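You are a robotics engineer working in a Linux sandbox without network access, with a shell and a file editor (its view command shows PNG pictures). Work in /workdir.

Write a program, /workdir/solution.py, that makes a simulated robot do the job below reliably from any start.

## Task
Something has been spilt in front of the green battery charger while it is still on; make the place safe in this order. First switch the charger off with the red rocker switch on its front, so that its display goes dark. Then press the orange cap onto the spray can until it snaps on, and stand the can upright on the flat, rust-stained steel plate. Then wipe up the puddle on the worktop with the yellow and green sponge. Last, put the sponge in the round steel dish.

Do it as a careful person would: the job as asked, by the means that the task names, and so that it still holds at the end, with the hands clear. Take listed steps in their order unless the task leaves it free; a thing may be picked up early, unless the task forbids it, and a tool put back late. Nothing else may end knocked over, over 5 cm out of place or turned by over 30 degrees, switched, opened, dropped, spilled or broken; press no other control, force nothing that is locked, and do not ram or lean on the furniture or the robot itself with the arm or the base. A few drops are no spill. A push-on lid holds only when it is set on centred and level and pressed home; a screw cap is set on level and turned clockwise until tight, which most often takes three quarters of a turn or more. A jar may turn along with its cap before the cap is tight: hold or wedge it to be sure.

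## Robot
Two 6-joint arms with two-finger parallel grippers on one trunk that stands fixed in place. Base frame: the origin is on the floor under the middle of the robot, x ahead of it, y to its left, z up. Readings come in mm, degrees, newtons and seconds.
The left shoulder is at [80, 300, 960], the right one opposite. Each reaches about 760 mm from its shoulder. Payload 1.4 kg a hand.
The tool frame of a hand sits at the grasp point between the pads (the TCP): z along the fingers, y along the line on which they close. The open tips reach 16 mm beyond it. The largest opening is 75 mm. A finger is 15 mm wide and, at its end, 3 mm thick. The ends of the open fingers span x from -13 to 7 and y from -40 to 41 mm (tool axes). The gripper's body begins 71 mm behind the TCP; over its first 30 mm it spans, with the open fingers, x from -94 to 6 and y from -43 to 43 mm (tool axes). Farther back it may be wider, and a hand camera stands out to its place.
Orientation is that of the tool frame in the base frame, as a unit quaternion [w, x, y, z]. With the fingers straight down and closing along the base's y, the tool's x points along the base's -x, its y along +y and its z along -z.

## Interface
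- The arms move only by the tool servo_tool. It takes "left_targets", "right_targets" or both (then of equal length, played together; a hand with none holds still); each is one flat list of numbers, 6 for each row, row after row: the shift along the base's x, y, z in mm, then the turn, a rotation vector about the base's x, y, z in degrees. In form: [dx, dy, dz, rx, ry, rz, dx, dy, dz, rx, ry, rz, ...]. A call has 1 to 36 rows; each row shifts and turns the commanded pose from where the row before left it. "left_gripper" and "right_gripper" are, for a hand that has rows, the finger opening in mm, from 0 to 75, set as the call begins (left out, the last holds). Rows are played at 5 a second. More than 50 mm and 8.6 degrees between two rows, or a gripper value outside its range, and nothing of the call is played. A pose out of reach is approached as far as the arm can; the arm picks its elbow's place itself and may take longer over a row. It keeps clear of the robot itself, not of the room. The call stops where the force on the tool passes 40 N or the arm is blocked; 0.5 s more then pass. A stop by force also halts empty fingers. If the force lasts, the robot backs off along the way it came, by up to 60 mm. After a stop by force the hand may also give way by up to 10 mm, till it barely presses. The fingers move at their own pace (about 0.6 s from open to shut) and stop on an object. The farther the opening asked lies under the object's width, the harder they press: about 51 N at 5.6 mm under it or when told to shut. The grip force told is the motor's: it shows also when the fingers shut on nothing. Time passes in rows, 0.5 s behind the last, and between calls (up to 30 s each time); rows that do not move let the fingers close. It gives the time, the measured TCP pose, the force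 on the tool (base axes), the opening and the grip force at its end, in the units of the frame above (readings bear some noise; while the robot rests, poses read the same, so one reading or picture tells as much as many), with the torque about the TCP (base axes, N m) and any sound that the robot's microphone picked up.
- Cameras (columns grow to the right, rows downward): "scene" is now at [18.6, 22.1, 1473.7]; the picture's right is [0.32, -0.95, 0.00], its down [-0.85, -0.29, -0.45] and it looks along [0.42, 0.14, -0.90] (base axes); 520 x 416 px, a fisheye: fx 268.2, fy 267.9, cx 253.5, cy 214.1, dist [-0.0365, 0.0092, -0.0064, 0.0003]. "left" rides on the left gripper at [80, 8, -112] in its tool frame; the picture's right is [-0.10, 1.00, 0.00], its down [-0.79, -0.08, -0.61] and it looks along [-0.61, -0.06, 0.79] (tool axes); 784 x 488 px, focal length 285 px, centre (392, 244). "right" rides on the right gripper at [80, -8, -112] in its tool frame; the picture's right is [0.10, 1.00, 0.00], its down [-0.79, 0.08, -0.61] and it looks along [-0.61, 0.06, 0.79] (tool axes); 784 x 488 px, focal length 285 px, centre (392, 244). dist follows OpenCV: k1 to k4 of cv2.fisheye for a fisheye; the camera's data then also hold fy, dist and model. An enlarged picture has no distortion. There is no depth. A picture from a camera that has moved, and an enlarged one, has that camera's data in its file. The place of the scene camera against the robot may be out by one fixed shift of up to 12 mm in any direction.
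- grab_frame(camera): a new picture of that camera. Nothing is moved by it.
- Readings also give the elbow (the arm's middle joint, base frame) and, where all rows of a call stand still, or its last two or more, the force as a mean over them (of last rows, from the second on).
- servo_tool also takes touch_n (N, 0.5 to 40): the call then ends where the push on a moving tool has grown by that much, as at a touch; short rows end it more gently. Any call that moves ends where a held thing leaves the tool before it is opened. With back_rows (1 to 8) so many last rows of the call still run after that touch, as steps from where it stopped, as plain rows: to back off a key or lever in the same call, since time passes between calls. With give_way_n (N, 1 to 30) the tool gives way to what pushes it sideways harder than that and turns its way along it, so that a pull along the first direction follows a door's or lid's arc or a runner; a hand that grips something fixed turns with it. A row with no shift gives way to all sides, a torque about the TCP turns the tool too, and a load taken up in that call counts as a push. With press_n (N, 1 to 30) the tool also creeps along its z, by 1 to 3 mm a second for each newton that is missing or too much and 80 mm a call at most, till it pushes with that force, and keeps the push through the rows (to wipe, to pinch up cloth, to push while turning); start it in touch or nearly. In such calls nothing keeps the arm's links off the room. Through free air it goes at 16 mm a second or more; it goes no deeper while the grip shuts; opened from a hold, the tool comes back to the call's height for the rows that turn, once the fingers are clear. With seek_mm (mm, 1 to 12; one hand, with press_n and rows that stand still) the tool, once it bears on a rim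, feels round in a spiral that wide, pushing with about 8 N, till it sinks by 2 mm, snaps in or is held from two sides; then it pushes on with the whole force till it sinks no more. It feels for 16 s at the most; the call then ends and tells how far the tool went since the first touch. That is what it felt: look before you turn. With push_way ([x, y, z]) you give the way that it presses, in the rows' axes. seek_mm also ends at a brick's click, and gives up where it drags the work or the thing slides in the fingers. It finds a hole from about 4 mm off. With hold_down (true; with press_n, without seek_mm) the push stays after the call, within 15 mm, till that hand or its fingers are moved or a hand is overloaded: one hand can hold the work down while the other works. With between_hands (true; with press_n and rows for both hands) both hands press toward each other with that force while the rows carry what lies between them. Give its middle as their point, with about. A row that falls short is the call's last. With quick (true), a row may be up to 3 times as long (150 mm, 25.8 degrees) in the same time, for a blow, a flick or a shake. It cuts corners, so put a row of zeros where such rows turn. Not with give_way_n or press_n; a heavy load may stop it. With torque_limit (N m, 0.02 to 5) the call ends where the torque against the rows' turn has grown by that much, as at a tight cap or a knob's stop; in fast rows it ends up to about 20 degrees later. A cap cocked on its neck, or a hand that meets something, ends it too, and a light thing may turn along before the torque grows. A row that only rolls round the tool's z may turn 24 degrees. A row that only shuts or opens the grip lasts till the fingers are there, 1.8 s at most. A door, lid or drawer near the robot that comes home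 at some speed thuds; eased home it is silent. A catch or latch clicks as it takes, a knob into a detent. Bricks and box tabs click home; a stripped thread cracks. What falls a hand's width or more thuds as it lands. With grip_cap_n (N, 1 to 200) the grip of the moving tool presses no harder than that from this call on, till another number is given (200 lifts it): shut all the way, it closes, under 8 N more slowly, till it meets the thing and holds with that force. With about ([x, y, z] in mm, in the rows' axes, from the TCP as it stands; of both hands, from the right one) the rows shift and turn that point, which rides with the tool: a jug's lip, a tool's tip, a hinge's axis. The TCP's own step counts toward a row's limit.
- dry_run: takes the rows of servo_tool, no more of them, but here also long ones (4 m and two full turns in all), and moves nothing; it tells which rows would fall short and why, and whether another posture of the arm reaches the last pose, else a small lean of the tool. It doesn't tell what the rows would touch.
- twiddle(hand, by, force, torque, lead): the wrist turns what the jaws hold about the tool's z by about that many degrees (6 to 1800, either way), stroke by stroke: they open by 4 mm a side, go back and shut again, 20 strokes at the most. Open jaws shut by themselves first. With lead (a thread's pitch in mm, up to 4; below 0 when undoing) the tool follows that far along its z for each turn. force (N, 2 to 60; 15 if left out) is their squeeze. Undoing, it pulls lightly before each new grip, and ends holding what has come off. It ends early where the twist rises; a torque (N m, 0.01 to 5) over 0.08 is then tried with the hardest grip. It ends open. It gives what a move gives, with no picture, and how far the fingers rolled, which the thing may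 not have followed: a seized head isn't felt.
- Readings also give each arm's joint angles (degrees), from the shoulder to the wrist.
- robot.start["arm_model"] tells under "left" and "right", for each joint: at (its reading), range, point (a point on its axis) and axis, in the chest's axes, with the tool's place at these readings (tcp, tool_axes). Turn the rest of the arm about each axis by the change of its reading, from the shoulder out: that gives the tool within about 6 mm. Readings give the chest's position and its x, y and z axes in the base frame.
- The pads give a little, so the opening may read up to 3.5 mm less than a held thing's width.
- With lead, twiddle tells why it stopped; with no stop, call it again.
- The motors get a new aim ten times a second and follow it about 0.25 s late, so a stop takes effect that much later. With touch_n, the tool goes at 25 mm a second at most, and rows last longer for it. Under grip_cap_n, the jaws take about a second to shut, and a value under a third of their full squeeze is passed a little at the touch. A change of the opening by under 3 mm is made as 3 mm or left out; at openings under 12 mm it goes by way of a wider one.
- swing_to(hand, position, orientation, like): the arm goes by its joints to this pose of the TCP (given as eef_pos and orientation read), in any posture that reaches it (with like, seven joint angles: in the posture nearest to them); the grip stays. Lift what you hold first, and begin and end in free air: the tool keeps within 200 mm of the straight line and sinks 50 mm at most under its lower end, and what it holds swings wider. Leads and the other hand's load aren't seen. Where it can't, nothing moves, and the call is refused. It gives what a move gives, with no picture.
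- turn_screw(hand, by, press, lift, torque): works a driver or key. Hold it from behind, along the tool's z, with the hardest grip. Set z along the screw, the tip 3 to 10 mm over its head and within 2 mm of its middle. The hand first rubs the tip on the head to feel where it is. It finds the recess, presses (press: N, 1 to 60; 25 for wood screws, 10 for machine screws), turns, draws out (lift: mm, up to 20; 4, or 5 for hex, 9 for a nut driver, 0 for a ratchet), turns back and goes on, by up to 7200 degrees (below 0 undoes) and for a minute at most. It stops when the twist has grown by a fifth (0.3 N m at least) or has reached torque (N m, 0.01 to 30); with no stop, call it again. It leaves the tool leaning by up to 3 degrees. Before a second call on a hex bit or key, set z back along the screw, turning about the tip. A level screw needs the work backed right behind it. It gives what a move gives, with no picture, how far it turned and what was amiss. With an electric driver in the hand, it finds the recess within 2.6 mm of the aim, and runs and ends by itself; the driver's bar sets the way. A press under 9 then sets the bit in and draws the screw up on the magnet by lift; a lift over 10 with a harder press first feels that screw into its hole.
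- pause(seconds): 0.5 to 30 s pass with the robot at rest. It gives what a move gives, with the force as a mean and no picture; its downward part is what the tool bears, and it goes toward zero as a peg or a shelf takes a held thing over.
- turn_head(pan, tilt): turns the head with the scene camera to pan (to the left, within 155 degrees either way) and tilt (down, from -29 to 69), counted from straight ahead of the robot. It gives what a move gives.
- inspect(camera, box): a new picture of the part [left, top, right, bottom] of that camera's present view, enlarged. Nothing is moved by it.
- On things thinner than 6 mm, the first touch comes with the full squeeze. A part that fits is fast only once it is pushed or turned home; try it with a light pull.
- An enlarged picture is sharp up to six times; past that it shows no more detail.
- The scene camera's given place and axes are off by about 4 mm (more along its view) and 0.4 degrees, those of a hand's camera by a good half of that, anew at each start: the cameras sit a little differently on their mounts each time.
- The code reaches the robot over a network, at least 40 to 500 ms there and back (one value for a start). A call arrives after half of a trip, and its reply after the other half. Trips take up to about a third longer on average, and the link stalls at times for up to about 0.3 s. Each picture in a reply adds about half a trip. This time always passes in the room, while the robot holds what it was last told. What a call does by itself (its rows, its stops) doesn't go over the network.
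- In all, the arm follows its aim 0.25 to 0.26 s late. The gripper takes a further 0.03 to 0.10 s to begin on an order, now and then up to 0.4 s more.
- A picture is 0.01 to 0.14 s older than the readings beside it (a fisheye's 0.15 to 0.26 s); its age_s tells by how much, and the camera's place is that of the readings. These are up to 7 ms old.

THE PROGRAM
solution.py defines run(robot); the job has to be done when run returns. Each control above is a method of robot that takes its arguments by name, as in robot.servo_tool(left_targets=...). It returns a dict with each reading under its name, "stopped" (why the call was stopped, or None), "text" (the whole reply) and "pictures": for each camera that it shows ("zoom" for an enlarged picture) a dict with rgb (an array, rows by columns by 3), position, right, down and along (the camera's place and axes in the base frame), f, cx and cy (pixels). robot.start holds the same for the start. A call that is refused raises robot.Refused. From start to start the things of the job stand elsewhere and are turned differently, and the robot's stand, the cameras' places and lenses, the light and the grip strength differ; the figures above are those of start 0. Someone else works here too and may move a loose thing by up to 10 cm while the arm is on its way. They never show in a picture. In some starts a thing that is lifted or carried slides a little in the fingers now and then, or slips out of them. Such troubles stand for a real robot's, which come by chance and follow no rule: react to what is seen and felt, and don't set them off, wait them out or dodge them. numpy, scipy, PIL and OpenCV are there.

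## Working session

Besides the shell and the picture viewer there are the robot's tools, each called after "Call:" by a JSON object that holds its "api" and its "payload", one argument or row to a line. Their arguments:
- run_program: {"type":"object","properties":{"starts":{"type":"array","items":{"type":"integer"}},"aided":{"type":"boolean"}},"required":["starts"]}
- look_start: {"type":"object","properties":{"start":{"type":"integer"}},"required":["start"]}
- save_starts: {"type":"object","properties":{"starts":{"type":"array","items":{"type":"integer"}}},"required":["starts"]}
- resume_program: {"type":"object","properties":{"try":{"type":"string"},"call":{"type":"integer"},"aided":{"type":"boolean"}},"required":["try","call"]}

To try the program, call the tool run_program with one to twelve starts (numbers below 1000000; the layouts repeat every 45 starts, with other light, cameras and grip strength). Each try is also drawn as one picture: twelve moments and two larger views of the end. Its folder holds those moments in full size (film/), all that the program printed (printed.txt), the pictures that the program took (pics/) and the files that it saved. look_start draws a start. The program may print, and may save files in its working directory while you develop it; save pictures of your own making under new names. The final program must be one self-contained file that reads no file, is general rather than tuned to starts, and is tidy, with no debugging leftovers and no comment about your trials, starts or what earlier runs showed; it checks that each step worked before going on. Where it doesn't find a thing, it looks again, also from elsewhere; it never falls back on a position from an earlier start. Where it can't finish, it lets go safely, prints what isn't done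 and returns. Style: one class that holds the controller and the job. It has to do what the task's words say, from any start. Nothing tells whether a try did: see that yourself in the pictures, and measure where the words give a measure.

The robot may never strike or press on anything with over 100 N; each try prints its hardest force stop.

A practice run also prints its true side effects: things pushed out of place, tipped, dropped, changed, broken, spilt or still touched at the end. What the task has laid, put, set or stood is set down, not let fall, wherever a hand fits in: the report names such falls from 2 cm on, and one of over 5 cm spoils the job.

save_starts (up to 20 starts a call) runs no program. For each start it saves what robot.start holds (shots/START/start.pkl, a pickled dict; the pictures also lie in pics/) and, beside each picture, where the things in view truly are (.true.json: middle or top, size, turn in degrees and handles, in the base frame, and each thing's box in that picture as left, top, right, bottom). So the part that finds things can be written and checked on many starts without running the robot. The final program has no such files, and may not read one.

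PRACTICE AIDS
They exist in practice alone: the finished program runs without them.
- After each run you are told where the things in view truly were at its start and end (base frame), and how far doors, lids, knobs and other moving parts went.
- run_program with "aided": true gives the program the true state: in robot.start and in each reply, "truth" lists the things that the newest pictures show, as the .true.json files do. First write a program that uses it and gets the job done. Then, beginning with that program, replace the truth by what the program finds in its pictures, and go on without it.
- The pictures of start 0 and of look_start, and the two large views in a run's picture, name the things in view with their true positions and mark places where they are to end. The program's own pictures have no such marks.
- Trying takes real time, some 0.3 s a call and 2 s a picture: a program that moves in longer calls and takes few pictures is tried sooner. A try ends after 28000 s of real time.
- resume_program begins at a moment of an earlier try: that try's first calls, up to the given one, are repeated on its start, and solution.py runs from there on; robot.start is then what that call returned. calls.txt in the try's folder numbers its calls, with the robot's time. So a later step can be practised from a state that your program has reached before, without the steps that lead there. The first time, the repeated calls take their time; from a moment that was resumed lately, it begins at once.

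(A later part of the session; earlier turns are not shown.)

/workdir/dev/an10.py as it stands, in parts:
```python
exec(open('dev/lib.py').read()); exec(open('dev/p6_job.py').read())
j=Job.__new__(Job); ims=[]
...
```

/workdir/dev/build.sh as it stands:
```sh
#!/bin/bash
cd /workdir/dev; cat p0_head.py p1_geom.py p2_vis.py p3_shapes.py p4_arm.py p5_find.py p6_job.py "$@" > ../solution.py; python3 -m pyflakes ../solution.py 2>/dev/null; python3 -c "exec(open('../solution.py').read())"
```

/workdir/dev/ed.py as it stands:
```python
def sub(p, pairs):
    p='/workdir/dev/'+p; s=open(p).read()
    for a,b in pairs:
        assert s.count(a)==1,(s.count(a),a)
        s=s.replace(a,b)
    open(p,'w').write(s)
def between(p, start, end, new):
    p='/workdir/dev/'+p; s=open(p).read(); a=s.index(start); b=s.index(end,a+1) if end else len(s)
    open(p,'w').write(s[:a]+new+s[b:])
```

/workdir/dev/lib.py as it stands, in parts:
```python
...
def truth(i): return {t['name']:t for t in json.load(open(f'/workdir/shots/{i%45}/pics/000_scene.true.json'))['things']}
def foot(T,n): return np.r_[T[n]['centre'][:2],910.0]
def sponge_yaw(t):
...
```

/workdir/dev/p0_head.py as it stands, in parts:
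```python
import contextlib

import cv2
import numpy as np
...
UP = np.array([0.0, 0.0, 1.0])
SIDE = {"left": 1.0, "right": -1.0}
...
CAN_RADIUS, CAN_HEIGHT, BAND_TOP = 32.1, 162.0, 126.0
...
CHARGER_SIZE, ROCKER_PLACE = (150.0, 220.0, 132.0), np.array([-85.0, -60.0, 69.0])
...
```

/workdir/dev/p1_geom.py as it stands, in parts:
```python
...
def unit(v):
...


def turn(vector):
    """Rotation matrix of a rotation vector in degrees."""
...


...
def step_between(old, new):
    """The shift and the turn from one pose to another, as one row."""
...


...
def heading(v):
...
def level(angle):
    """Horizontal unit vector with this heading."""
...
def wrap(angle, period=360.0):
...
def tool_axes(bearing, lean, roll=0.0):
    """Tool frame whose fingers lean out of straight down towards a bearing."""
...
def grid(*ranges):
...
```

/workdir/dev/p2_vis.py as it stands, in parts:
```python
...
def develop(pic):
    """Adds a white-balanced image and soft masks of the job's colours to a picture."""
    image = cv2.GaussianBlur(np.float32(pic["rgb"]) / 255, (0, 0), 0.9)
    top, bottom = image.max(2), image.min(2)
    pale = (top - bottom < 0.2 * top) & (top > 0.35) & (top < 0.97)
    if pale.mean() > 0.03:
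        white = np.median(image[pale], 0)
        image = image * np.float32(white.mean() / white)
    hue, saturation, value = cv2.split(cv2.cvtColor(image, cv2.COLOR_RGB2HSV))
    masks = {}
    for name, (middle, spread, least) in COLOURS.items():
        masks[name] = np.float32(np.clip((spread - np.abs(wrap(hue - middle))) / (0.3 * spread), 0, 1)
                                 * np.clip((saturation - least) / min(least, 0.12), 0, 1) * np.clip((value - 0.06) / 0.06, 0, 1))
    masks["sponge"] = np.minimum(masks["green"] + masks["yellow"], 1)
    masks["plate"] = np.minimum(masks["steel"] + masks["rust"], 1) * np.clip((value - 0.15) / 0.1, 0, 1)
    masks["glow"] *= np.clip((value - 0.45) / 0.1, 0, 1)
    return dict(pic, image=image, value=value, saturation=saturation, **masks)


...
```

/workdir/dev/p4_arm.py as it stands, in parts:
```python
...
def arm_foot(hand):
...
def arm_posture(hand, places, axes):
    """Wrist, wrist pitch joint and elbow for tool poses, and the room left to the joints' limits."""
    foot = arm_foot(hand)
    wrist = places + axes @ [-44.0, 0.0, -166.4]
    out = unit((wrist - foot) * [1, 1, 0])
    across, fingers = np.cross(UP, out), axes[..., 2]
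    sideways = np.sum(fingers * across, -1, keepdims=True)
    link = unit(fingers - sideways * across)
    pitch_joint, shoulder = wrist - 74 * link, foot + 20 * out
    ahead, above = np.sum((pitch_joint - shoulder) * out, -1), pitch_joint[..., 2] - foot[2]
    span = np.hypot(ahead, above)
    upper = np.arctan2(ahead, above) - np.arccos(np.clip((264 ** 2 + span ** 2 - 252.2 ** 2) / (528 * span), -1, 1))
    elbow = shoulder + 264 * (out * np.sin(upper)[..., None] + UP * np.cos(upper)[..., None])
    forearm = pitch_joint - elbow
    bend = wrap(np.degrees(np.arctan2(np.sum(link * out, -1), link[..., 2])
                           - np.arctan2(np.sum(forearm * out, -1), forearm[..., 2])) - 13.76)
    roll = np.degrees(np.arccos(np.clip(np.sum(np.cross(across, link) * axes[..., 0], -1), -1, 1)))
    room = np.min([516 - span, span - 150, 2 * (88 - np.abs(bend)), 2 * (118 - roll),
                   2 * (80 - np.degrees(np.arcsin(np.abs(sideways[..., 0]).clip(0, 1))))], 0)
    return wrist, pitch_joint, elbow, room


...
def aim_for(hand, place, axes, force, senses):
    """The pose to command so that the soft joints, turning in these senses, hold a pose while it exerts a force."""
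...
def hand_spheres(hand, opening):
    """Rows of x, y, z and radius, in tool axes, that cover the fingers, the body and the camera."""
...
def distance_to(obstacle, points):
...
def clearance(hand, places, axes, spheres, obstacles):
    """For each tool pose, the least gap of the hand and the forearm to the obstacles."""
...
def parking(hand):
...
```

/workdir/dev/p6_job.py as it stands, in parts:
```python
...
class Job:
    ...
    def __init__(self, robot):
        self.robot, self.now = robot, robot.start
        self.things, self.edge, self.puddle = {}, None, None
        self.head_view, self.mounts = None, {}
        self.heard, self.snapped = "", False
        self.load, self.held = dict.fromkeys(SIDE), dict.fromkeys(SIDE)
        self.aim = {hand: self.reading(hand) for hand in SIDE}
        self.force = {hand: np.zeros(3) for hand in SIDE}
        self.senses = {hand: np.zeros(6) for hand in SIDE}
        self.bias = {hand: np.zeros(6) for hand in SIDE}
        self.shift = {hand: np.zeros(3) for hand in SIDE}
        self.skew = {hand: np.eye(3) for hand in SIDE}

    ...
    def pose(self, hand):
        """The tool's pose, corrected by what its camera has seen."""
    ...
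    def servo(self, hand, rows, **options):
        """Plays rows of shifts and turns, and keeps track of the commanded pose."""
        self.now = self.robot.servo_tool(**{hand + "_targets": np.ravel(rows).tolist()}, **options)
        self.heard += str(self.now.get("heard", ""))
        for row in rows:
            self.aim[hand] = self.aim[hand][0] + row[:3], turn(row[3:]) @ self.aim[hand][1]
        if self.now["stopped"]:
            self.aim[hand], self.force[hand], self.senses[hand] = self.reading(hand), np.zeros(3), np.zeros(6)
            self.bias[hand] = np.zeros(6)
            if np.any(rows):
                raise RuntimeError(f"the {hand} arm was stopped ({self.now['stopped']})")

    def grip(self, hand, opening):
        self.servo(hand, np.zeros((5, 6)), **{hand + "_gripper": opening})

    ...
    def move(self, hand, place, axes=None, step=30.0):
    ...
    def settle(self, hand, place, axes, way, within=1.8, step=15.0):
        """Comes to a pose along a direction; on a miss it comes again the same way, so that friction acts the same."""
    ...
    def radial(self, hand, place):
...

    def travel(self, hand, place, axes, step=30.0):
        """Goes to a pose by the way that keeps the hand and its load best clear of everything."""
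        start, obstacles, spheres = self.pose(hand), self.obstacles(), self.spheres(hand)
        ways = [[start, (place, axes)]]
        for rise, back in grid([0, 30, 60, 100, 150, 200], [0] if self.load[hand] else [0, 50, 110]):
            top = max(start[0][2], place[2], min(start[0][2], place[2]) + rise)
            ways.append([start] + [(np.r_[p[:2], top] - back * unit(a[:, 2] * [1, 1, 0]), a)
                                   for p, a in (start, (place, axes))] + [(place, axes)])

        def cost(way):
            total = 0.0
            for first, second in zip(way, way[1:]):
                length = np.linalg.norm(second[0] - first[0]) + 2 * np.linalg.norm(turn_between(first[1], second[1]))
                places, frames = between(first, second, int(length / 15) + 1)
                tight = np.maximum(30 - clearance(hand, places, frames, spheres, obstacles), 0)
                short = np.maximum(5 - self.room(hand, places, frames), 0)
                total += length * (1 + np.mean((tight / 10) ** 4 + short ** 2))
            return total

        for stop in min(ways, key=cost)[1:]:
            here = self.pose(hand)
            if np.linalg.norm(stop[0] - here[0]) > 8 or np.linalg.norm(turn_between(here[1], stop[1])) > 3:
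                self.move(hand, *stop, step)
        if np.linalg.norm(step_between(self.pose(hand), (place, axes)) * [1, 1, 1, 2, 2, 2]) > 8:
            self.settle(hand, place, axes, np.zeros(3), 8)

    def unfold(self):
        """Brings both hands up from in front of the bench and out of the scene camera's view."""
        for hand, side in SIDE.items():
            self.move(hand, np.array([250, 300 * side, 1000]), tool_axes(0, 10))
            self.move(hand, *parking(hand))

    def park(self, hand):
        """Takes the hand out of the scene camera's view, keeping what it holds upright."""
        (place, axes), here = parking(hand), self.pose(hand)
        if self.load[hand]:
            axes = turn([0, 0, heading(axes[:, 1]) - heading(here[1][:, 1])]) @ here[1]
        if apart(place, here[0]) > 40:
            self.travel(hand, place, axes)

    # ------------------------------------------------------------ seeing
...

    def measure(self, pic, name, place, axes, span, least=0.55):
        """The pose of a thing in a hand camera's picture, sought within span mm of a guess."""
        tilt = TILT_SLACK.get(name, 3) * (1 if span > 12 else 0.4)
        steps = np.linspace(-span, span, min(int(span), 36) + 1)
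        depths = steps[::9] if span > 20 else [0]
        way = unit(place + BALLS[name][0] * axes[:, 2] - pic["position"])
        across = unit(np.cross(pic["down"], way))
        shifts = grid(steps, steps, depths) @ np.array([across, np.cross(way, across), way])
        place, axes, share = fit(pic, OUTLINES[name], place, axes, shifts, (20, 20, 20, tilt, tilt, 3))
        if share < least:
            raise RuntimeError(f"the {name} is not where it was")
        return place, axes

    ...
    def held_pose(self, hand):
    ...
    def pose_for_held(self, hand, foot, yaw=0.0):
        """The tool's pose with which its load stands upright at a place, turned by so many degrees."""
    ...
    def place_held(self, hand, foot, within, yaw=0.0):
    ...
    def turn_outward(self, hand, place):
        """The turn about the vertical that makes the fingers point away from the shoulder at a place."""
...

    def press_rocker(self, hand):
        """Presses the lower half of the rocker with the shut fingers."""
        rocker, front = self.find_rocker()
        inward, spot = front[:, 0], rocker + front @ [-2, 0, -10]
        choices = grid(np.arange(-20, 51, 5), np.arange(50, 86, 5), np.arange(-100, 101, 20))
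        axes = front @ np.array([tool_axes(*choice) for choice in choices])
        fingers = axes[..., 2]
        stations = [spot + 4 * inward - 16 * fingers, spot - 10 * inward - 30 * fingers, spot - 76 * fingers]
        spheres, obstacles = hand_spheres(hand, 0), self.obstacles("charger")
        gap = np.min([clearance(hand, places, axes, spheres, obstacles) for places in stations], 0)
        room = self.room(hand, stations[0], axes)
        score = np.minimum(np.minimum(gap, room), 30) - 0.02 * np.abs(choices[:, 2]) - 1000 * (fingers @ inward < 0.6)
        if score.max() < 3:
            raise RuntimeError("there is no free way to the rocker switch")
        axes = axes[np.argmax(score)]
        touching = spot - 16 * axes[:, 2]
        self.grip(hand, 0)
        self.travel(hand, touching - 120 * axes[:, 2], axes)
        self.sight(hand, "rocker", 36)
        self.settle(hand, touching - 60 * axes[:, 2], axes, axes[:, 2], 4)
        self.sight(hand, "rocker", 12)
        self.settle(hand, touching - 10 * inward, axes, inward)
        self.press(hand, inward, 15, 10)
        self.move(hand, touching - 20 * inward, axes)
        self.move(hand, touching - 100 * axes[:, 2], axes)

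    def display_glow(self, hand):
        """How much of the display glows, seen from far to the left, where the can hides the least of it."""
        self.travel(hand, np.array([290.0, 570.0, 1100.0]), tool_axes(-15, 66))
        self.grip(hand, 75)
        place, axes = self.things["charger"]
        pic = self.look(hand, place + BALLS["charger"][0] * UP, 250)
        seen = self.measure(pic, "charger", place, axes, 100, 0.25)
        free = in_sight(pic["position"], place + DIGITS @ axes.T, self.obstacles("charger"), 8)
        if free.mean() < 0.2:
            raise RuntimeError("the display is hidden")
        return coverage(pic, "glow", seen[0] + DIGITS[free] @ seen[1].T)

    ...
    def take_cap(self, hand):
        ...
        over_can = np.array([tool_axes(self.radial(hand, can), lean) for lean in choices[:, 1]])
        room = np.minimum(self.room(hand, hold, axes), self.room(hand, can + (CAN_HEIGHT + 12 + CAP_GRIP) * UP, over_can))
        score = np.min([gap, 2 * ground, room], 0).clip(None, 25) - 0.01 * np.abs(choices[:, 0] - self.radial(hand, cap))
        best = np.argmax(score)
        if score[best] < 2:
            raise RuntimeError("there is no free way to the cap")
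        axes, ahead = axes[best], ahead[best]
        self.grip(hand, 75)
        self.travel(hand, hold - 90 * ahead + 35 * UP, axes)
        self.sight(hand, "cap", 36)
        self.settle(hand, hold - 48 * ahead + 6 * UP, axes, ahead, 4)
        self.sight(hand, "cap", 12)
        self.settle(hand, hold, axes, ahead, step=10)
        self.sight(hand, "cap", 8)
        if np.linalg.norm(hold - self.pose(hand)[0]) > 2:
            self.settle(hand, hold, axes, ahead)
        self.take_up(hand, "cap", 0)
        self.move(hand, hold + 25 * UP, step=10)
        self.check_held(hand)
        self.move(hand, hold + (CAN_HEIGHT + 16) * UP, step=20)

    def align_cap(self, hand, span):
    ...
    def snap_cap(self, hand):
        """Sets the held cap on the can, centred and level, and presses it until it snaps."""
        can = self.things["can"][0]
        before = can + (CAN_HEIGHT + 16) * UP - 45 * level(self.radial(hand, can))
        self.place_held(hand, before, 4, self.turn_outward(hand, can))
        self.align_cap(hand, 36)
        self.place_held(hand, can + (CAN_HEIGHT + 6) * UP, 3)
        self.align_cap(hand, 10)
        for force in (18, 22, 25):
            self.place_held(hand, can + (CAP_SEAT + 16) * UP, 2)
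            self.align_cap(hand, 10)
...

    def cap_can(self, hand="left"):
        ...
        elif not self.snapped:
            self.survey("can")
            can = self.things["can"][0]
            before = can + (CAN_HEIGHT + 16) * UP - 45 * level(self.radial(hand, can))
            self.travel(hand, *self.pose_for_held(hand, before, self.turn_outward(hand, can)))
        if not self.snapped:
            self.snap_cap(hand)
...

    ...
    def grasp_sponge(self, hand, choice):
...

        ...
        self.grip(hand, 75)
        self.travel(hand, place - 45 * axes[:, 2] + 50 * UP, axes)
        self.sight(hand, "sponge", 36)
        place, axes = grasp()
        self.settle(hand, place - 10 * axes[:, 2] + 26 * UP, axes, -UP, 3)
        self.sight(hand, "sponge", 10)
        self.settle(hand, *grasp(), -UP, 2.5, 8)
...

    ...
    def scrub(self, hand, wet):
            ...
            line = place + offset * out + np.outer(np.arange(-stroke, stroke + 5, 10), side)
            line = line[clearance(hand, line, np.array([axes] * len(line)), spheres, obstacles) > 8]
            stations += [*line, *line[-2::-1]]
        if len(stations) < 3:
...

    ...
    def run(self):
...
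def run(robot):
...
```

```bash
cd /workdir; cat > /tmp/ed1.py <<'EOF'
exec(open('/workdir/dev/ed.py').read())
sub('p0_head.py',[("import contextlib\n","import contextlib\nimport re\n")])
sub('p2_vis.py',[('''    masks["glow"] *= np.clip((value - 0.45) / 0.1, 0, 1)
''','''    masks["glow"] *= np.clip((value - 0.45) / 0.1, 0, 1)
    masks["red"] = np.maximum(masks["red"], masks["glow"])
''')])
sub('p4_arm.py',[('''    room = np.min([516 - span, span - 150, 2 * (88 - np.abs(bend)), 2 * (118 - roll),
''','''    room = np.min([516 - span, span - 150, np.linalg.norm((places - foot)[..., :2], axis=-1) - 245,
                   2 * (88 - np.abs(bend)), 2 * (118 - roll),
''')])
sub('p6_job.py',[('''        self.heard, self.snapped = "", False
''','''        self.heard, self.snapped = "", False
        self.dice = np.random.default_rng(0)
'''),
('''        self.heard += str(self.now.get("heard", ""))
        for row in rows:
''','''        self.heard += str(self.now.get("heard", ""))
        short = re.search(r"out of reach.*?row (\\d+).*?short by ([\\d.]+) mm and ([\\d.]+) deg", self.now["text"])
        if short:
            rows = np.array(rows[:int(short[1])])
            rows[-1] *= max(1 - (float(short[2]) + float(short[3])) / (np.linalg.norm(rows[-1].reshape(2, 3), axis=1).sum() + 0.1), 0)
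        for row in rows:
'''),
('''                raise RuntimeError(f"the {hand} arm was stopped ({self.now['stopped']})")
''','''                raise RuntimeError(f"the {hand} arm was stopped ({self.now['stopped']})")
        elif short:
            raise RuntimeError(f"the {hand} arm does not reach so far")
''')])
between('p6_job.py','    def travel(','    def park(','''    def travel(self, hand, place, axes, step=30.0):
        """Goes to a pose by the two stops that keep the hand and its load best clear of everything and in reach."""
        ends, obstacles, spheres = (self.pose(hand), (place, axes)), self.obstacles(), self.spheres(hand)

        def stops(detour):
            return [(p + row[:3], turn(row[3:]) @ a) for (p, a), row in zip(ends, detour) if row.any()] + [ends[1]]

        def cost(detour):
            legs = list(zip([ends[0], *stops(detour)], stops(detour)))
            lengths = np.array([np.linalg.norm(step_between(*leg) * [1, 1, 1, 3, 3, 3]) for leg in legs])
            counts = np.int32(lengths / 15) + 1
            places, frames = (np.vstack(part) for part in zip(*(between(*leg, n) for leg, n in zip(legs, counts))))
            tight = np.maximum(40 - clearance(hand, places, frames, spheres, obstacles), 0) / 13
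            short = np.maximum(14 - self.room(hand, places, frames), 0) / 4
            return 60 * len(legs) + np.repeat(lengths / counts, counts) @ (1 + tight ** 4 + short ** 4)

        heights = np.array([end[0][2] for end in ends])
        detours = [np.zeros((2, 6))]
        for rise, back in grid([0, 30, 60, 100, 150, 200], [0, 50, 110]):
            shifts = np.outer(max(heights.max(), heights.min() + rise) - heights, UP)
            detours.append(np.c_[shifts - [back * unit(a[:, 2] * [1, 1, 0]) for _, a in ends], np.zeros((2, 3))])
        least, best = min(((cost(detour), detour) for detour in detours), key=lambda pair: pair[0])
        free = [1, 1, 1, 0, 0, 0.25] if self.load[hand] else [1, 1, 1, 0.25, 0.25, 0.25]
        for count, spread in enumerate(np.linspace(50, 10, 200)):
            detour = best.copy()
            detour[count % 2] += spread * self.dice.standard_normal(6) * free
            least, best = min((least, best), (cost(detour), detour), key=lambda pair: pair[0])
        for stop in stops(best):
            self.settle(hand, *stop, np.zeros(3), 9, step)

    def unfold(self):
        """Brings both hands up from in front of the bench and out of the scene camera's view."""
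        x, y, z, w = Rotation.from_matrix(tool_axes(0, 20)).as_quat().tolist()
        for hand, side in SIDE.items():
            self.now = self.robot.swing_to(hand=hand, position=[270, 310 * side, 1000], orientation=[w, x, y, z],
                                           like=[0, -23, 0, 119, 64, 90, 0])
            self.aim[hand] = self.reading(hand)
            self.move(hand, *parking(hand))

''')
between('p6_job.py','    def press_rocker(','    def display_glow(','''    def press_rocker(self, hand):
        """Presses the lower half of the rocker with the shut fingers until it clicks."""
        rocker, front = self.find_rocker()
        inward, spot = front[:, 0], rocker + front @ [-2, 0, -10]
        choices = grid(np.arange(-20, 51, 5), np.arange(50, 86, 5), np.arange(-100, 101, 20))
        axes = front @ np.array([tool_axes(*choice) for choice in choices])
        fingers = axes[..., 2]
        stations = [spot + 4 * inward - 16 * fingers, spot - 10 * inward - 30 * fingers, spot - 76 * fingers]
        spheres, obstacles = hand_spheres(hand, 0), self.obstacles("charger")
        gap = np.min([clearance(hand, places, axes, spheres, obstacles) for places in stations], 0)
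        room = np.minimum(self.room(hand, stations[0], axes), self.room(hand, spot - 136 * fingers, axes))
        score = np.minimum(np.minimum(gap, room), 30) - 0.02 * np.abs(choices[:, 2]) - 1000 * (fingers @ inward < 0.6)
        if score.max() < 3:
            raise RuntimeError("there is no free way to the rocker switch")
        axes = axes[np.argmax(score)]
        touching = spot - 16 * axes[:, 2]
        self.grip(hand, 0)
        self.travel(hand, touching - 120 * axes[:, 2], axes)
        self.sight(hand, "rocker", 36)
        for dip, force in ((14, 8), (20, 10), (10, 11)):
            way = front @ turn([0, dip, 0])[:, 0]
            self.settle(hand, touching - 60 * axes[:, 2], axes, axes[:, 2], 4)
            self.sight(hand, "rocker", 12)
            self.settle(hand, touching - 10 * way, axes, way)
            self.press(hand, way, 14, force)
            self.move(hand, touching - 20 * way, axes)
            if "click" in self.heard:
                break
        self.move(hand, touching - 100 * axes[:, 2], axes)

''')
EOF
python3 /tmp/ed1.py
cat > dev/sim.py <<'EOF'
"""Offline kinematic rehearsal: true layout + frame errors, no vision."""
exec(open('dev/lib.py').read()); exec(open('dev/p6_job.py').read())
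import traceback,time
def caller():
    names=[f.name for f in traceback.extract_stack() if f.name not in ('follow','move','settle','caller','attempt','run','place_held','<module>','note')]
    return '/'.join(names[-2:])
class Stub:
    class Refused(Exception): pass
    def __init__(s,start): s.start=start
class Sim(Job):
    def __init__(s,i,seed=0,move=None):
        T=truth(i); r=s.r=np.random.default_rng(seed*100+i); sw=np.array(T['charger switch']['centre'])
        now={}
        for h in SIDE:
            p,a=parking(h); now[h+'_opening']=75; now[h+'_grip_force']=0
        s.rd={h:parking(h) for h in SIDE}
        super().__init__(Stub(now))
        e=np.r_[r.uniform(-14,14,2),0]*(seed>0); s.err=e
        s.true={'charger':(sw+[81,60,-69]+e,np.eye(3)),'can':(foot(T,'brake cleaner can')+e,np.eye(3)),'cap':(foot(T,'lid')+e,np.eye(3)),'plate':(foot(T,'steel plate')+e,turn([0,0,T['steel plate']['yaw']])),
          'sponge':(foot(T,'sponge')+e,turn([0,0,sponge_yaw(T['sponge'])])),'dish':(foot(T,'steel parts dish')+e,np.eye(3))}
        s.edge=sw[0]-219+e[0]; s.wetpts=sw+[-88,-258,-69]+e+grid(np.arange(-35,36,5),np.arange(-50,51,5),[0]); s.wiped=0
        s.rooms={}; s.gaps={}; s.trouble=[]; s.seed=seed
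        if move:
            s.things=dict(s.true); s.puddle=s.wetpts
            rad={'cap':33,'can':33,'sponge':50,'dish':75,'plate':80}[move]
            for _ in range(200):
                p=s.true[move][0]+r.uniform(40,100)*level(r.uniform(0,360))
                if p[0]>s.edge+rad and min(distance_to(o,p) for o in s.obstacles('worktop',move))>rad+10 and np.linalg.norm(s.wetpts-p,axis=1).min()>rad:
                    s.true[move]=p,s.true[move][1]; break
            s.puddle=None
    def reading(s,h): return s.rd[h]
    def unfold(s): pass
    def servo(s,h,rows,**o): pass
    def follow(s,h,path):
        P=np.array([p for p,a,f in path]); A=np.array([a for p,a,f in path]); c=caller()
        aims=[aim_for(h,p-s.shift[h],a,f,np.zeros(6)) for p,a,f in path]
        room=arm_posture(h,np.array([p for p,a in aims]),np.array([a for p,a in aims]))[3].min()
        s.rooms[c]=min(s.rooms.get(c,99),room)
        if 'travel' in c:
            g=clearance(h,P,A,s.spheres(h),s.obstacles('worktop')).min(); 
            s.gaps[c]=min(s.gaps.get(c,99),g)
        s.rd[h]=P[-1]-s.shift[h],A[-1]; s.force[h]=np.array(path[-1][2],float)
    def press(s,*a):
        super().press(*a); s.heard='click snap'
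    def grip(s,h,o):
        s.now[h+'_opening']=max(o,62) if o<75 and caller().endswith('take_up/grip') else o; s.now[h+'_grip_force']=10*(o<75)
    def survey(s,*n):
        s.things=dict(s.true); s.head_view={'position':np.array([0,0,1e9])}
    def take_up(s,h,name,o): super().take_up(h,name,o); del s.true[name]
    def release(s,h):
        name=s.load[h]; p,a=s.held_pose(h)
        if name=='cap': s.true['capped can']=s.true.pop('can')
        else: s.true[name]=np.r_[p[:2],910],a
        super().release(h)
    def sight(s,h,name,span):
        if span>20 and s.seed: s.shift[h]=s.err+s.r.uniform(-1,1,3)*[8,8,15]
    def check_held(s,h,pic=None): pass
    def align_cap(s,h,span): s.sight(h,'can',span)
    def find_rocker(s):
        p,a=s.things['charger']; s.things['rocker']=p+a@ROCKER_PLACE,a; return s.things['rocker']
    def look(s,*a): return {'position':s.pose('left')[0]}
    def display_glow(s,h):
        s.measure=lambda *a,**k: 1/0
        try: super().display_glow(h)
        except ZeroDivisionError: return 0
    def find_wet(s):
        s.wiped+=1; return s.wetpts if s.wiped<2 else None
    def attempt(s,action):
        try: action(); return True
        except RuntimeError as e: s.trouble.append(f'{action.__name__}: {e}'); return False
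def one(a):
    import io
    j=Sim(*a); t=time.process_time()
    with contextlib.redirect_stdout(io.StringIO()): j.run()
    return a,sorted(set(j.trouble)),{k:round(v) for k,v in j.rooms.items() if v<4},{k:round(v) for k,v in j.gaps.items() if v<15},round(time.process_time()-t)
if __name__=='__main__':
    import multiprocessing
    seeds=eval(sys.argv[1]); mv=sys.argv[2] if len(sys.argv)>2 and sys.argv[2]!='-' else None
    lay=eval(sys.argv[3]) if len(sys.argv)>3 else range(45)
    with multiprocessing.Pool() as pool:
        for r in pool.imap(one,[(i,s,mv) for s in seeds for i in lay]):
            if r[1] or r[2] or r[3]: print(r[0][:2],r[1] or '','room',r[2],'gap',r[3],r[4])
EOF
nproc; export OMP_NUM_THREADS=1 OPENBLAS_NUM_THREADS=1; time python3 dev/sim.py '[1]'
```

```text
2multiprocessing.pool.RemoteTraceback: 
"""
Traceback (most recent call last):
  File "/workdir/dev/sim.py", line 74, in one
    with contextlib.redirect_stdout(io.StringIO()): j.run()
                                                    ~~~~~^^
  File "<string>", line 699, in run
  File "/workdir/dev/sim.py", line 69, in attempt
    try: action(); return True
         ~~~~~~^^
  File "<string>", line 464, in cap_can
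  File "<string>", line 413, in take_cap
  File "<string>", line 133, in room
  File "<string>", line 24, in arm_posture
ValueError: setting an array element with a sequence. The requested array has an inhomogeneous shape after 1 dimensions. The detected shape was (6,) + inhomogeneous part.
"""

The above exception was the direct cause of the following exception:

Traceback (most recent call last):
  File "/workdir/dev/sim.py", line 81, in <module>
    for r in pool.imap(one,[(i,s,mv) for s in seeds for i in lay]):
             ~~~~~~~~~^^^^^^^^^^^^^^^^^^^^^^^^^^^^^^^^^^^^^^^^^^^^
ValueError: setting an array element with a sequence. The requested array has an inhomogeneous shape after 1 dimensions. The detected shape was (6,) + inhomogeneous part.

real	0m2.466s
user	0m4.319s
sys	0m0.118s
```

```bash
cd /workdir; cat > /tmp/ed2.py <<'EOF'
exec(open('/workdir/dev/ed.py').read())
sub('p4_arm.py',[('''    room = np.min([516 - span, span - 150, np.linalg.norm((places - foot)[..., :2], axis=-1) - 245,
                   2 * (88 - np.abs(bend)), 2 * (118 - roll),
                   2 * (80 - np.degrees(np.arcsin(np.abs(sideways[..., 0]).clip(0, 1))))], 0)
    return wrist, pitch_joint, elbow, room
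''','''    room = np.min([516 - span, span - 150, 2 * (88 - np.abs(bend)), 2 * (118 - roll),
                   2 * (80 - np.degrees(np.arcsin(np.abs(sideways[..., 0]).clip(0, 1))))], 0)
    return wrist, pitch_joint, elbow, np.minimum(room, np.linalg.norm((places - foot)[..., :2], axis=-1) - 245)
''')])
EOF
python3 /tmp/ed2.py; export OMP_NUM_THREADS=1 OPENBLAS_NUM_THREADS=1; time python3 dev/sim.py '[1]'
```

```text
(0, 1)  room {'grasp_sponge/travel': -20, 'take_sponge/grasp_sponge': -7} gap {} 7
(1, 1)  room {'display_glow/travel': -8} gap {'scrub/travel': 10} 7
(3, 1)  room {'grasp_sponge/travel': -27, 'take_sponge/grasp_sponge': -14} gap {'scrub/travel': 14} 9
(4, 1)  room {'display_glow/travel': 4, 'grasp_sponge/travel': -22, 'take_sponge/grasp_sponge': -9} gap {} 10
(5, 1)  room {'take_cap/travel': -22, 'cap_can/take_cap': -66, 'cap_can/snap_cap': -54} gap {} 7
(6, 1)  room {'grasp_sponge/travel': -6} gap {} 10
(7, 1)  room {'grasp_sponge/travel': -17, 'take_sponge/grasp_sponge': -8} gap {} 7
(8, 1)  room {'display_glow/travel': 3} gap {} 6
(10, 1)  room {'display_glow/travel': -6, 'take_cap/travel': -35, 'cap_can/take_cap': -52, 'cap_can/snap_cap': -46} gap {'take_cap/travel': 14} 7
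(11, 1)  room {'cap_can/take_cap': -18, 'cap_can/snap_cap': -9, 'grasp_sponge/travel': -5, 'take_sponge/grasp_sponge': -5} gap {} 10
(12, 1)  room {'take_cap/travel': -1, 'cap_can/take_cap': -57, 'cap_can/snap_cap': -45, 'grasp_sponge/travel': -10, 'take_sponge/grasp_sponge': -1} gap {} 7
(14, 1)  room {'cap_can/take_cap': -57, 'cap_can/snap_cap': -45} gap {} 6
(15, 1)  room {'display_glow/travel': 0} gap {} 6
(16, 1)  room {'cap_can/take_cap': -41, 'cap_can/snap_cap': -32, 'grasp_sponge/travel': -28, 'take_sponge/grasp_sponge': -23} gap {} 7
(17, 1)  room {'display_glow/travel': -4, 'grasp_sponge/travel': -10} gap {} 10
(18, 1)  room {'grasp_sponge/travel': -15} gap {} 10
(19, 1)  room {'display_glow/travel': -1, 'cap_can/take_cap': -27, 'cap_can/snap_cap': -16} gap {} 6
(20, 1)  room {'display_glow/travel': 3, 'cap_can/take_cap': -48, 'cap_can/snap_cap': -37} gap {'scrub/travel': 10} 6
(21, 1)  room {'display_glow/travel': 3} gap {} 7
(22, 1)  room {'grasp_sponge/travel': -13, 'take_sponge/grasp_sponge': 2} gap {} 10
(23, 1)  room {'display_glow/travel': -2, 'take_cap/travel': -17, 'cap_can/take_cap': -66, 'cap_can/snap_cap': -53, 'grasp_sponge/travel': -24, 'take_sponge/grasp_sponge': -12} gap {} 7
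(24, 1)  room {'display_glow/travel': 3} gap {'scrub/travel': 10} 7
(25, 1)  room {'display_glow/travel': -5} gap {} 7
(28, 1)  room {'display_glow/travel': 0} gap {} 7
(29, 1)  room {} gap {'scrub/travel': 10} 7
(30, 1)  room {} gap {'scrub/travel': 10} 6
(31, 1)  room {'display_glow/travel': -1, 'take_cap/travel': -16, 'cap_can/take_cap': -58, 'cap_can/snap_cap': -45} gap {} 7
(32, 1)  room {'take_cap/travel': -43, 'cap_can/take_cap': -65, 'cap_can/snap_cap': -51} gap {} 7
(33, 1)  room {'display_glow/travel': 3, 'grasp_sponge/travel': -15, 'take_sponge/grasp_sponge': -4} gap {} 9
(34, 1)  room {'display_glow/travel': -3} gap {} 6
(35, 1)  room {'display_glow/travel': 0, 'grasp_sponge/travel': -13, 'take_sponge/grasp_sponge': 3, 'wipe/scrub': 0} gap {} 10
(37, 1)  room {'display_glow/travel': 1} gap {} 6
(39, 1)  room {'grasp_sponge/travel': -10, 'take_sponge/grasp_sponge': -3} gap {'scrub/travel': 13} 7
(40, 1)  room {'wipe/scrub': -1} gap {} 7
(41, 1)  room {'cap_can/take_cap': -26, 'cap_can/snap_cap': -15, 'wipe/scrub': 2} gap {} 9
(42, 1)  room {} gap {'scrub/travel': 11} 7
(43, 1)  room {'cap_can/take_cap': -28, 'cap_can/snap_cap': -22, 'grasp_sponge/travel': -33, 'take_sponge/grasp_sponge': -13} gap {} 7
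(44, 1)  room {'display_glow/travel': -4} gap {'scrub/travel': 11} 7
real	2m47.331s
user	5m30.046s
sys	0m0.305s
```

```bash
cd /workdir; cat > dev/an14.py <<'EOF'
__name__='x'; exec(open('dev/sim.py').read())
def parts(hand,places,axes):
    foot=arm_foot(hand); wrist,pj,el,room=arm_posture(hand,places,axes)
    out=unit((wrist-foot)*[1,1,0]); across=np.cross(UP,out); link=unit(wrist-pj); fa=pj-el
    bend=wrap(np.degrees(np.arctan2(link@out,link[2])-np.arctan2(fa@out,fa[2]))-13.76)
    return f'span {np.linalg.norm(pj-foot-20*out):.0f} bend {bend:.0f} side {np.degrees(np.arcsin(axes[:,2]@across)):.0f} roll {np.degrees(np.arccos(np.cross(across,link)@axes[:,0])):.0f} room {room:.0f}'
class V(Sim):
    def follow(s,h,path):
        super().follow(h,path); c=caller().replace('follow','')
        c='/'.join([f.name for f in traceback.extract_stack() if f.name not in ('follow','move','settle','attempt','run','place_held','<module>')][-2:])
        if any(k in c for k in sys.argv[3].split(',')):
            p,a,f=path[-1]; r=[s.room(h,p,a) for p,a,f in path]
            print(c,p,f'bear {heading(a[:,2]):.0f} lean {np.degrees(np.arccos(-a[2,2])):.0f} rad {s.radial(h,p):.0f}',parts(h,p-s.shift[h],a),f'min {min(r):.0f}','shift',s.shift[h])
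for i in eval(sys.argv[1]):
    print('layout',i); j=V(i,int(sys.argv[2]),*sys.argv[4:5]); j.run()
EOF
python3 dev/an14.py '[16,43,3]' 1 grasp_sponge; python3 dev/an14.py '[1,10]' 1 display_glow;  python3 dev/an14.py '[32]' 1 take_cap,snap_cap
```

```text
layout 16
grasp_sponge/travel [ 334.5 -455.8 1063.1] bear -17 lean 57 rad -30 span 298 bend 30 side 16 roll 17 room 71 min 42 shift [0. 0. 0.]
grasp_sponge/travel [ 511.5 -339.1  986.4] bear 55 lean 54 rad -5 span 419 bend 50 side 51 roll 77 room 58 min 58 shift [0. 0. 0.]
grasp_sponge/travel [ 552.2 -335.  1009.8] bear 70 lean 52 rad -4 span 520 bend 102 side 52 roll 84 room -28 min -28 shift [0. 0. 0.]
take_sponge/grasp_sponge [ 561.5 -309.1  964.2] bear 70 lean 52 rad -2 span 508 bend 81 side 52 roll 80 room 8 min -23 shift [-16.8   7.   13.4]
take_sponge/grasp_sponge [ 564.1 -301.6  932. ] bear 70 lean 52 rad -1 span 495 bend 70 side 51 roll 78 room 21 min 11 shift [-16.8   7.   13.4]
take_sponge/grasp_sponge [ 564.1 -301.6  952. ] bear 70 lean 52 rad -1 span 502 bend 76 side 51 roll 78 room 14 min 14 shift [-16.8   7.   13.4]
The job is done.
layout 43
grasp_sponge/travel [ 350.8 -410.9 1071.7] bear -54 lean 60 rad -21 span 319 bend 38 side -42 roll 32 room 66 min 38 shift [0. 0. 0.]
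grasp_sponge/travel [ 527.6 -262.6 1007.1] bear -63 lean 64 rad 5 span 460 bend 66 side -63 roll 78 room 34 min 34 shift [0. 0. 0.]
grasp_sponge/travel [ 530.6 -261.8 1009.8] bear -74 lean 52 rad 5 span 515 bend 104 side -52 roll 92 room -33 min -33 shift [0. 0. 0.]
take_sponge/grasp_sponge [ 538.3 -288.2  964.2] bear -74 lean 52 rad -1 span 478 bend 73 side -52 roll 82 room 29 min -13 shift [ 1.3 20.7  4.4]
take_sponge/grasp_sponge [ 540.5 -295.8  932. ] bear -74 lean 52 rad -2 span 464 bend 65 side -52 roll 81 room 47 min 33 shift [ 1.3 20.7  4.4]
take_sponge/grasp_sponge [ 540.5 -295.8  952. ] bear -74 lean 52 rad -2 span 472 bend 69 side -52 roll 81 room 38 min 38 shift [ 1.3 20.7  4.4]
The job is done.
layout 3
grasp_sponge/travel [ 374.8 -405.2 1058.1] bear -2 lean 49 rad -18 span 334 bend 39 side 16 roll 21 room 87 min 40 shift [0. 0. 0.]
grasp_sponge/travel [ 543.4 -322.   992.1] bear 57 lean 44 rad -3 span 467 bend 63 side 40 roll 72 room 49 min 49 shift [0. 0. 0.]
grasp_sponge/travel [ 531.6 -341.5 1012.7] bear 72 lean 48 rad -5 span 515 bend 101 side 48 roll 87 room -27 min -27 shift [0. 0. 0.]
take_sponge/grasp_sponge [ 539.8 -316.8  965.2] bear 72 lean 48 rad -0 span 494 bend 79 side 48 roll 79 room 18 min -14 shift [ -8.3 -13.9  -7.4]
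take_sponge/grasp_sponge [ 542.2 -309.8  932.5] bear 72 lean 48 rad 0 span 479 bend 69 side 47 roll 78 room 37 min 22 shift [ -8.3 -13.9  -7.4]
take_sponge/grasp_sponge [ 542.2 -309.8  952.5] bear 72 lean 48 rad 0 span 488 bend 74 side 47 roll 78 room 27 min 27 shift [ -8.3 -13.9  -7.4]
grasp_sponge/travel [ 525.9 -413.7  990.5] bear 58 lean 69 rad -12 span 471 bend 70 side 69 roll 87 room 23 min 23 shift [ -8.3 -13.9  -7.4]
grasp_sponge/travel [ 538.7 -428.5 1009.8] bear 56 lean 52 rad -13 span 512 bend 89 side 51 roll 75 room -1 min -1 shift [ -8.3 -13.9  -7.4]
take_sponge/grasp_sponge [ 554.4 -405.8  964.2] bear 56 lean 52 rad -12 span 495 bend 70 side 51 roll 72 room 21 min 7 shift [-12.4  -1.    4.5]
take_sponge/grasp_sponge [ 558.8 -399.3  932. ] bear 56 lean 52 rad -11 span 482 bend 61 side 50 roll 70 room 34 min 24 shift [-12.4  -1.    4.5]
take_sponge/grasp_sponge [ 558.8 -399.3  952. ] bear 56 lean 52 rad -11 span 490 bend 66 side 50 roll 70 room 26 min 26 shift [-12.4  -1.    4.5]
The job is done.
layout 1
display_glow/travel [ 511.2  179.7 1012.6] bear 15 lean 58 rad -15 span 369 bend 19 side 36 roll 5 room 89 min 81 shift [17.  -2.5 -6.2]
display_glow/travel [ 293.3  561.9 1078. ] bear -4 lean 63 rad 51 span 380 bend 61 side -60 roll 75 room 40 min 40 shift [17.  -2.5 -6.2]
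display_glow/travel [ 290.  570. 1100.] bear -15 lean 66 rad 52 span 443 bend 92 side -66 roll 90 room -8 min -8 shift [17.  -2.5 -6.2]
The job is done.
layout 10
display_glow/travel [ 498.1  267.4 1137.4] bear 15 lean 60 rad -4 span 410 bend 37 side 22 roll 27 room 102 min 52 shift [15.5  0.4 -7.8]
display_glow/travel [ 320.3  577.3 1099.4] bear -12 lean 67 rad 49 span 428 bend 72 side -66 roll 67 room 28 min 28 shift [15.5  0.4 -7.8]
display_glow/travel [ 290.  570. 1100.] bear -15 lean 66 rad 51 span 442 bend 91 side -66 roll 89 room -6 min -6 shift [15.5  0.4 -7.8]
The job is done.
layout 32
take_cap/travel [ 405.6  251.6 1003.5] bear -22 lean 58 rad -10 span 248 bend 6 side -22 roll 46 room 98 min 21 shift [-6.1 14.6 10.1]
take_cap/travel [479.2  84.9 966.4] bear 42 lean 53 rad -28 span 470 bend 68 side 53 roll 83 room 40 min 40 shift [-6.1 14.6 10.1]
take_cap/travel [488.4  74.8 974. ] bear 55 lean 56 rad -29 span 532 bend 109 side 55 roll 102 room -43 min -43 shift [-6.1 14.6 10.1]
cap_can/take_cap [512.5 109.2 945. ] bear 55 lean 56 rad -23 span 506 bend 87 side 56 roll 93 room 1 min -39 shift [-8.2  9.1 13.2]
cap_can/take_cap [540.  148.5 939. ] bear 55 lean 56 rad -18 span 495 bend 73 side 56 roll 83 room 21 min 7 shift [-8.2  9.1 13.2]
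cap_can/take_cap [540.  148.5 964. ] bear 55 lean 56 rad -18 span 504 bend 80 side 56 roll 83 room 12 min 12 shift [-8.2  9.1 13.2]
cap_can/take_cap [ 540.   148.5 1117. ] bear 55 lean 56 rad -18 span 581 bend 107 side 56 roll 83 room -65 min -65 shift [-8.2  9.1 13.2]
cap_can/snap_cap [ 455.7  237.4 1117. ] bear -10 lean 56 rad -10 span 381 bend 32 side -0 roll nan room 111 min -51 shift [-8.2  9.1 13.2]
cap_can/snap_cap [ 500.   229.5 1107. ] bear -10 lean 56 rad -10 span 396 bend 29 side -0 roll 0 room 118 min 109 shift [-2.5  5.2 14.6]
cap_can/snap_cap [ 500.   229.5 1085.5] bear -10 lean 56 rad -10 span 380 bend 24 side -0 roll 0 room 127 min 121 shift [-2.5  5.2 14.6]
cap_can/snap_cap [ 500.   229.5 1078.5] bear -10 lean 56 rad -10 span 374 bend 23 side -0 roll 0 room 131 min 124 shift [-2.5  5.2 14.6]
The job is done./workdir/dev/an14.py:6: RuntimeWarning: invalid value encountered in arccos
  return f'span {np.linalg.norm(pj-foot-20*out):.0f} bend {bend:.0f} side {np.degrees(np.arcsin(axes[:,2]@across)):.0f} roll {np.degrees(np.arccos(np.cross(across,link)@axes[:,0])):.0f} room {room:.0f}'
```

```bash
cd /workdir; cat > /tmp/ed3.py <<'EOF'
exec(open('/workdir/dev/ed.py').read())
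sub('p6_job.py',[('''    def travel(self, hand, place, axes, step=30.0):
''','''    def eased(self, hand, place, axes):
        """A pose on the way to the work, turned as little as it takes to give the joints room."""
        turns = grid(np.arange(0, 21, 4), np.arange(-16, 17, 4)) @ np.array([level(self.radial(hand, place) - 90), UP])
        frames = turn(turns) @ axes
        gap = clearance(hand, np.tile(place, (len(frames), 1)), frames, self.spheres(hand), self.obstacles())
        score = np.minimum(self.room(hand, place, frames), 16) + np.minimum(gap, 20) - 0.3 * np.linalg.norm(turns, axis=1)
        return place, frames[np.argmax(score)]

    def travel(self, hand, place, axes, step=30.0):
'''),
('''        self.travel(hand, np.array([290.0, 570.0, 1100.0]), tool_axes(-15, 66))
''','''        self.travel(hand, *self.eased(hand, np.array([290.0, 570.0, 1100.0]), tool_axes(-15, 66)))
'''),
('''        self.travel(hand, hold - 90 * ahead + 35 * UP, axes)
        self.sight(hand, "cap", 36)
        self.settle(hand, hold - 48 * ahead + 6 * UP, axes, ahead, 4)
''','''        self.travel(hand, *self.eased(hand, hold - 90 * ahead + 35 * UP, axes))
        self.sight(hand, "cap", 36)
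        self.settle(hand, *self.eased(hand, hold - 48 * ahead + 6 * UP, axes), ahead, 4)
'''),
('''        self.check_held(hand)
        self.move(hand, hold + (CAN_HEIGHT + 16) * UP, step=20)
''','''        self.check_held(hand)
'''),
('''        self.place_held(hand, before, 4, self.turn_outward(hand, can))
        self.align_cap(hand, 36)
''','''        self.travel(hand, *self.pose_for_held(hand, before, self.turn_outward(hand, can)), 20)
        self.align_cap(hand, 36)
'''),
('''            self.survey("can")
            can = self.things["can"][0]
            before = can + (CAN_HEIGHT + 16) * UP - 45 * level(self.radial(hand, can))
            self.travel(hand, *self.pose_for_held(hand, before, self.turn_outward(hand, can)))
''','''            self.survey("can")
'''),
('''        before = can + (CAN_HEIGHT + 16) * UP - 45 * level(self.radial(hand, can))
''','''        before = can + (CAN_HEIGHT + 20) * UP - 45 * level(self.radial(hand, can))
'''),
('''        self.travel(hand, place - 45 * axes[:, 2] + 50 * UP, axes)
''','''        self.travel(hand, *self.eased(hand, place - 35 * axes[:, 2] + 48 * UP, axes))
'''),
('''        self.settle(hand, place - 10 * axes[:, 2] + 26 * UP, axes, -UP, 3)
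''','''        self.settle(hand, *self.eased(hand, place - 10 * axes[:, 2] + 26 * UP, axes), -UP, 3)
'''),
])
EOF
python3 /tmp/ed3.py; export OMP_NUM_THREADS=1 OPENBLAS_NUM_THREADS=1; time python3 dev/sim.py '[1,2]'; python3 dev/an14.py '[35,40]' 1 scrub
```

```text
(1, 1)  room {} gap {'scrub/travel': 10} 8
(3, 1)  room {} gap {'scrub/travel': 14} 10
(20, 1)  room {} gap {'scrub/travel': 10} 7
(24, 1)  room {} gap {'scrub/travel': 10} 7
(29, 1)  room {} gap {'scrub/travel': 10} 6
(30, 1)  room {} gap {'scrub/travel': 10} 6
(35, 1)  room {'wipe/scrub': 0} gap {} 9
(39, 1)  room {} gap {'scrub/travel': 13} 6
(40, 1)  room {'wipe/scrub': -1} gap {} 6
(41, 1)  room {'wipe/scrub': 2} gap {} 9
(42, 1)  room {} gap {'scrub/travel': 11} 6
(44, 1)  room {} gap {'scrub/travel': 11} 6
(1, 2)  room {} gap {'scrub/travel': 10} 6
(2, 2)  room {'wipe/scrub': 3} gap {} 6
(3, 2)  room {} gap {'scrub/travel': 14} 8
(20, 2)  room {} gap {'scrub/travel': 11} 7
(23, 2)  room {'cap_can/take_cap': 4} gap {} 10
(24, 2)  room {} gap {'scrub/travel': 10} 7
(30, 2)  room {} gap {'scrub/travel': 10} 6
(32, 2)  room {'cap_can/take_cap': 2} gap {} 7
(35, 2)  room {'wipe/scrub': -1} gap {} 10
(39, 2)  room {} gap {'scrub/travel': 14} 7
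(42, 2)  room {} gap {'scrub/travel': 11} 7
(44, 2)  room {} gap {'scrub/travel': 11} 7
layout 35
scrub/travel [ 593.7 -120.6  984.7] bear 7 lean 52 rad 20 span 434 bend 19 side -12 roll 9 room 82 min 82 shift [  3.2 -10.    6.5]
scrub/travel [ 630.  -148.9  957. ] bear 26 lean 52 rad 16 span 445 bend 17 side 10 roll 8 room 71 min 71 shift [  3.2 -10.    6.5]
wipe/scrub [ 698.9 -115.5  962. ] bear 26 lean 52 rad 17 span 516 bend 45 side 8 roll 6 room -0 min -0 shift [  3.2 -10.    6.5]
scrub/travel [ 649.  -106.4  972.8] bear 20 lean 52 rad 19 span 477 bend 25 side 1 roll 1 room 39 min 13 shift [  3.2 -10.    6.5]
scrub/travel [ 674.4 -161.9 1010.8] bear 22 lean 52 rad 14 span 502 bend 38 side 8 roll 6 room 14 min 14 shift [  3.2 -10.    6.5]
scrub/travel [ 677.  -203.9  992. ] bear 26 lean 52 rad 10 span 494 bend 34 side 15 roll 12 room 22 min 17 shift [  3.2 -10.    6.5]
The job is done.
layout 40
scrub/travel [ 578.2 -168.3  985.7] bear -39 lean 54 rad 15 span 477 bend 52 side -47 roll 50 room 39 min 39 shift [  5.6  -2.6 -12.2]
scrub/travel [ 624.9 -135.2  969.8] bear 18 lean 54 rad 17 span 442 bend 17 side 2 roll 1 room 74 min 48 shift [  5.6  -2.6 -12.2]
scrub/travel [ 631.8 -135.9  959. ] bear 26 lean 54 rad 16 span 446 bend 17 side 9 roll 7 room 70 min 70 shift [  5.6  -2.6 -12.2]
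wipe/scrub [ 700.8 -102.2  964. ] bear 26 lean 54 rad 18 span 517 bend 45 side 8 roll 6 room -1 min -1 shift [  5.6  -2.6 -12.2]
scrub/travel [ 650.6 -121.9  971.4] bear 19 lean 54 rad 17 span 469 bend 22 side 2 roll 1 room 47 min 16 shift [  5.6  -2.6 -12.2]
scrub/travel [ 655.5 -137.8  982.1] bear 21 lean 54 rad 16 span 474 bend 25 side 5 roll 4 room 42 min 42 shift [  5.6  -2.6 -12.2]
scrub/travel [ 679.1 -190.7  994. ] bear 26 lean 54 rad 10 span 495 bend 34 side 15 roll 11 room 21 min 21 shift [  5.6  -2.6 -12.2]
The job is done.
real	5m30.900s
user	10m55.684s
sys	0m0.447s
```

```bash
cd /workdir; cat > /tmp/ed4.py <<'EOF'
exec(open('/workdir/dev/ed.py').read())
sub('p6_job.py',[('''            line = line[clearance(hand, line, np.array([axes] * len(line)), spheres, obstacles) > 8]
''','''            frames = np.array([axes] * len(line))
            line = line[np.minimum(clearance(hand, line, frames, spheres, obstacles), self.room(hand, line, frames)) > 8]
'''),
('''span, least=0.55):''','''span, least=0.42):'''),
])
EOF
python3 /tmp/ed4.py; python3 dev/an10.py 'runs/022_start6/fit*rocker.pkl' 'runs/022_start[7-9]/fit0*rocker.pkl' 'runs/022_start1[01]/fit0*rocker.pkl' 'runs/022_start11/fit1[0-4]_cap.pkl'; grep -h WET runs/02[02]_*/log.txt | grep -v None; dev/build.sh dbg.py
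```

```text
022_start10/fit05_rocker sp36 d241 | [ 8.7 0.7 -12.9] [-2.6 -5.5] 1.00
022_start10/fit06_rocker sp12 d196 | [1.7 2.5 3.1] [-0.2 -0.3] 0.75
022_start11/fit05_rocker sp36 d238 | [ 1.7 -7.1 19.6] [-5.2 -4.2] 1.00
022_start11/fit06_rocker sp12 d193 | [-0.9 2.2 -3. ] [-0.5 -0.2] 0.68
022_start11/fit11_cap sp36 d224 | [-2.2 -5.8 2.7] [-2.2 -2.9] 0.77
022_start11/fit12_cap sp12 d184 | [0.8 2.1 0.2] [ 0.2 -0.1] 0.53
022_start6/fit08_rocker sp36 d262 | [ 15.5 8.9 -22.5] [-6.4 -6.9] 0.96
022_start6/fit09_rocker sp12 d207 | [-11. -7.1 4.4] [-0.3 -0.1] 0.53
022_start7/fit05_rocker sp36 d244 | [10.2 -5.9 20.3] [ 0.1 -1.3] 1.00
022_start7/fit06_rocker sp12 d196 | [-0.3 1.5 -4.5] [ 0.4 -0.2] 1.00
022_start8/fit05_rocker sp36 d245 | [ 0.5 -6.4 10.3] [-0.7 -1. ] 1.00
022_start8/fit06_rocker sp12 d196 | [ 0.9 4.2 -0.3] [-0.2 -0.2] 1.00
022_start9/fit05_rocker sp36 d252 | [-4.1 -0.7 4.2] [ 0.8 -1. ] 1.00
022_start9/fit06_rocker sp12 d200 | [ 1.2 2.1 -0.5] [ 1. -0.1] 1.00
WET sc49 (1399, array([549. , -110.5]), array([607.5, -40.]))
WET sc39 (1399, array([610.5, -121.]), array([669. , -50.5]))
WET sc54 (1442, array([607.5, -119.5]), array([666., -49.]))
WET sc55 (1393, array([493.5, -118.]), array([552. , -47.5]))
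WET sc58 (1355, array([493.5, -158.5]), array([550.5, -88.]))
WET sc40 (1402, array([550.5, -121.]), array([609. , -50.5]))
WET sc51 (1385, array([556.5, -164.5]), array([613.5, -94.]))
```

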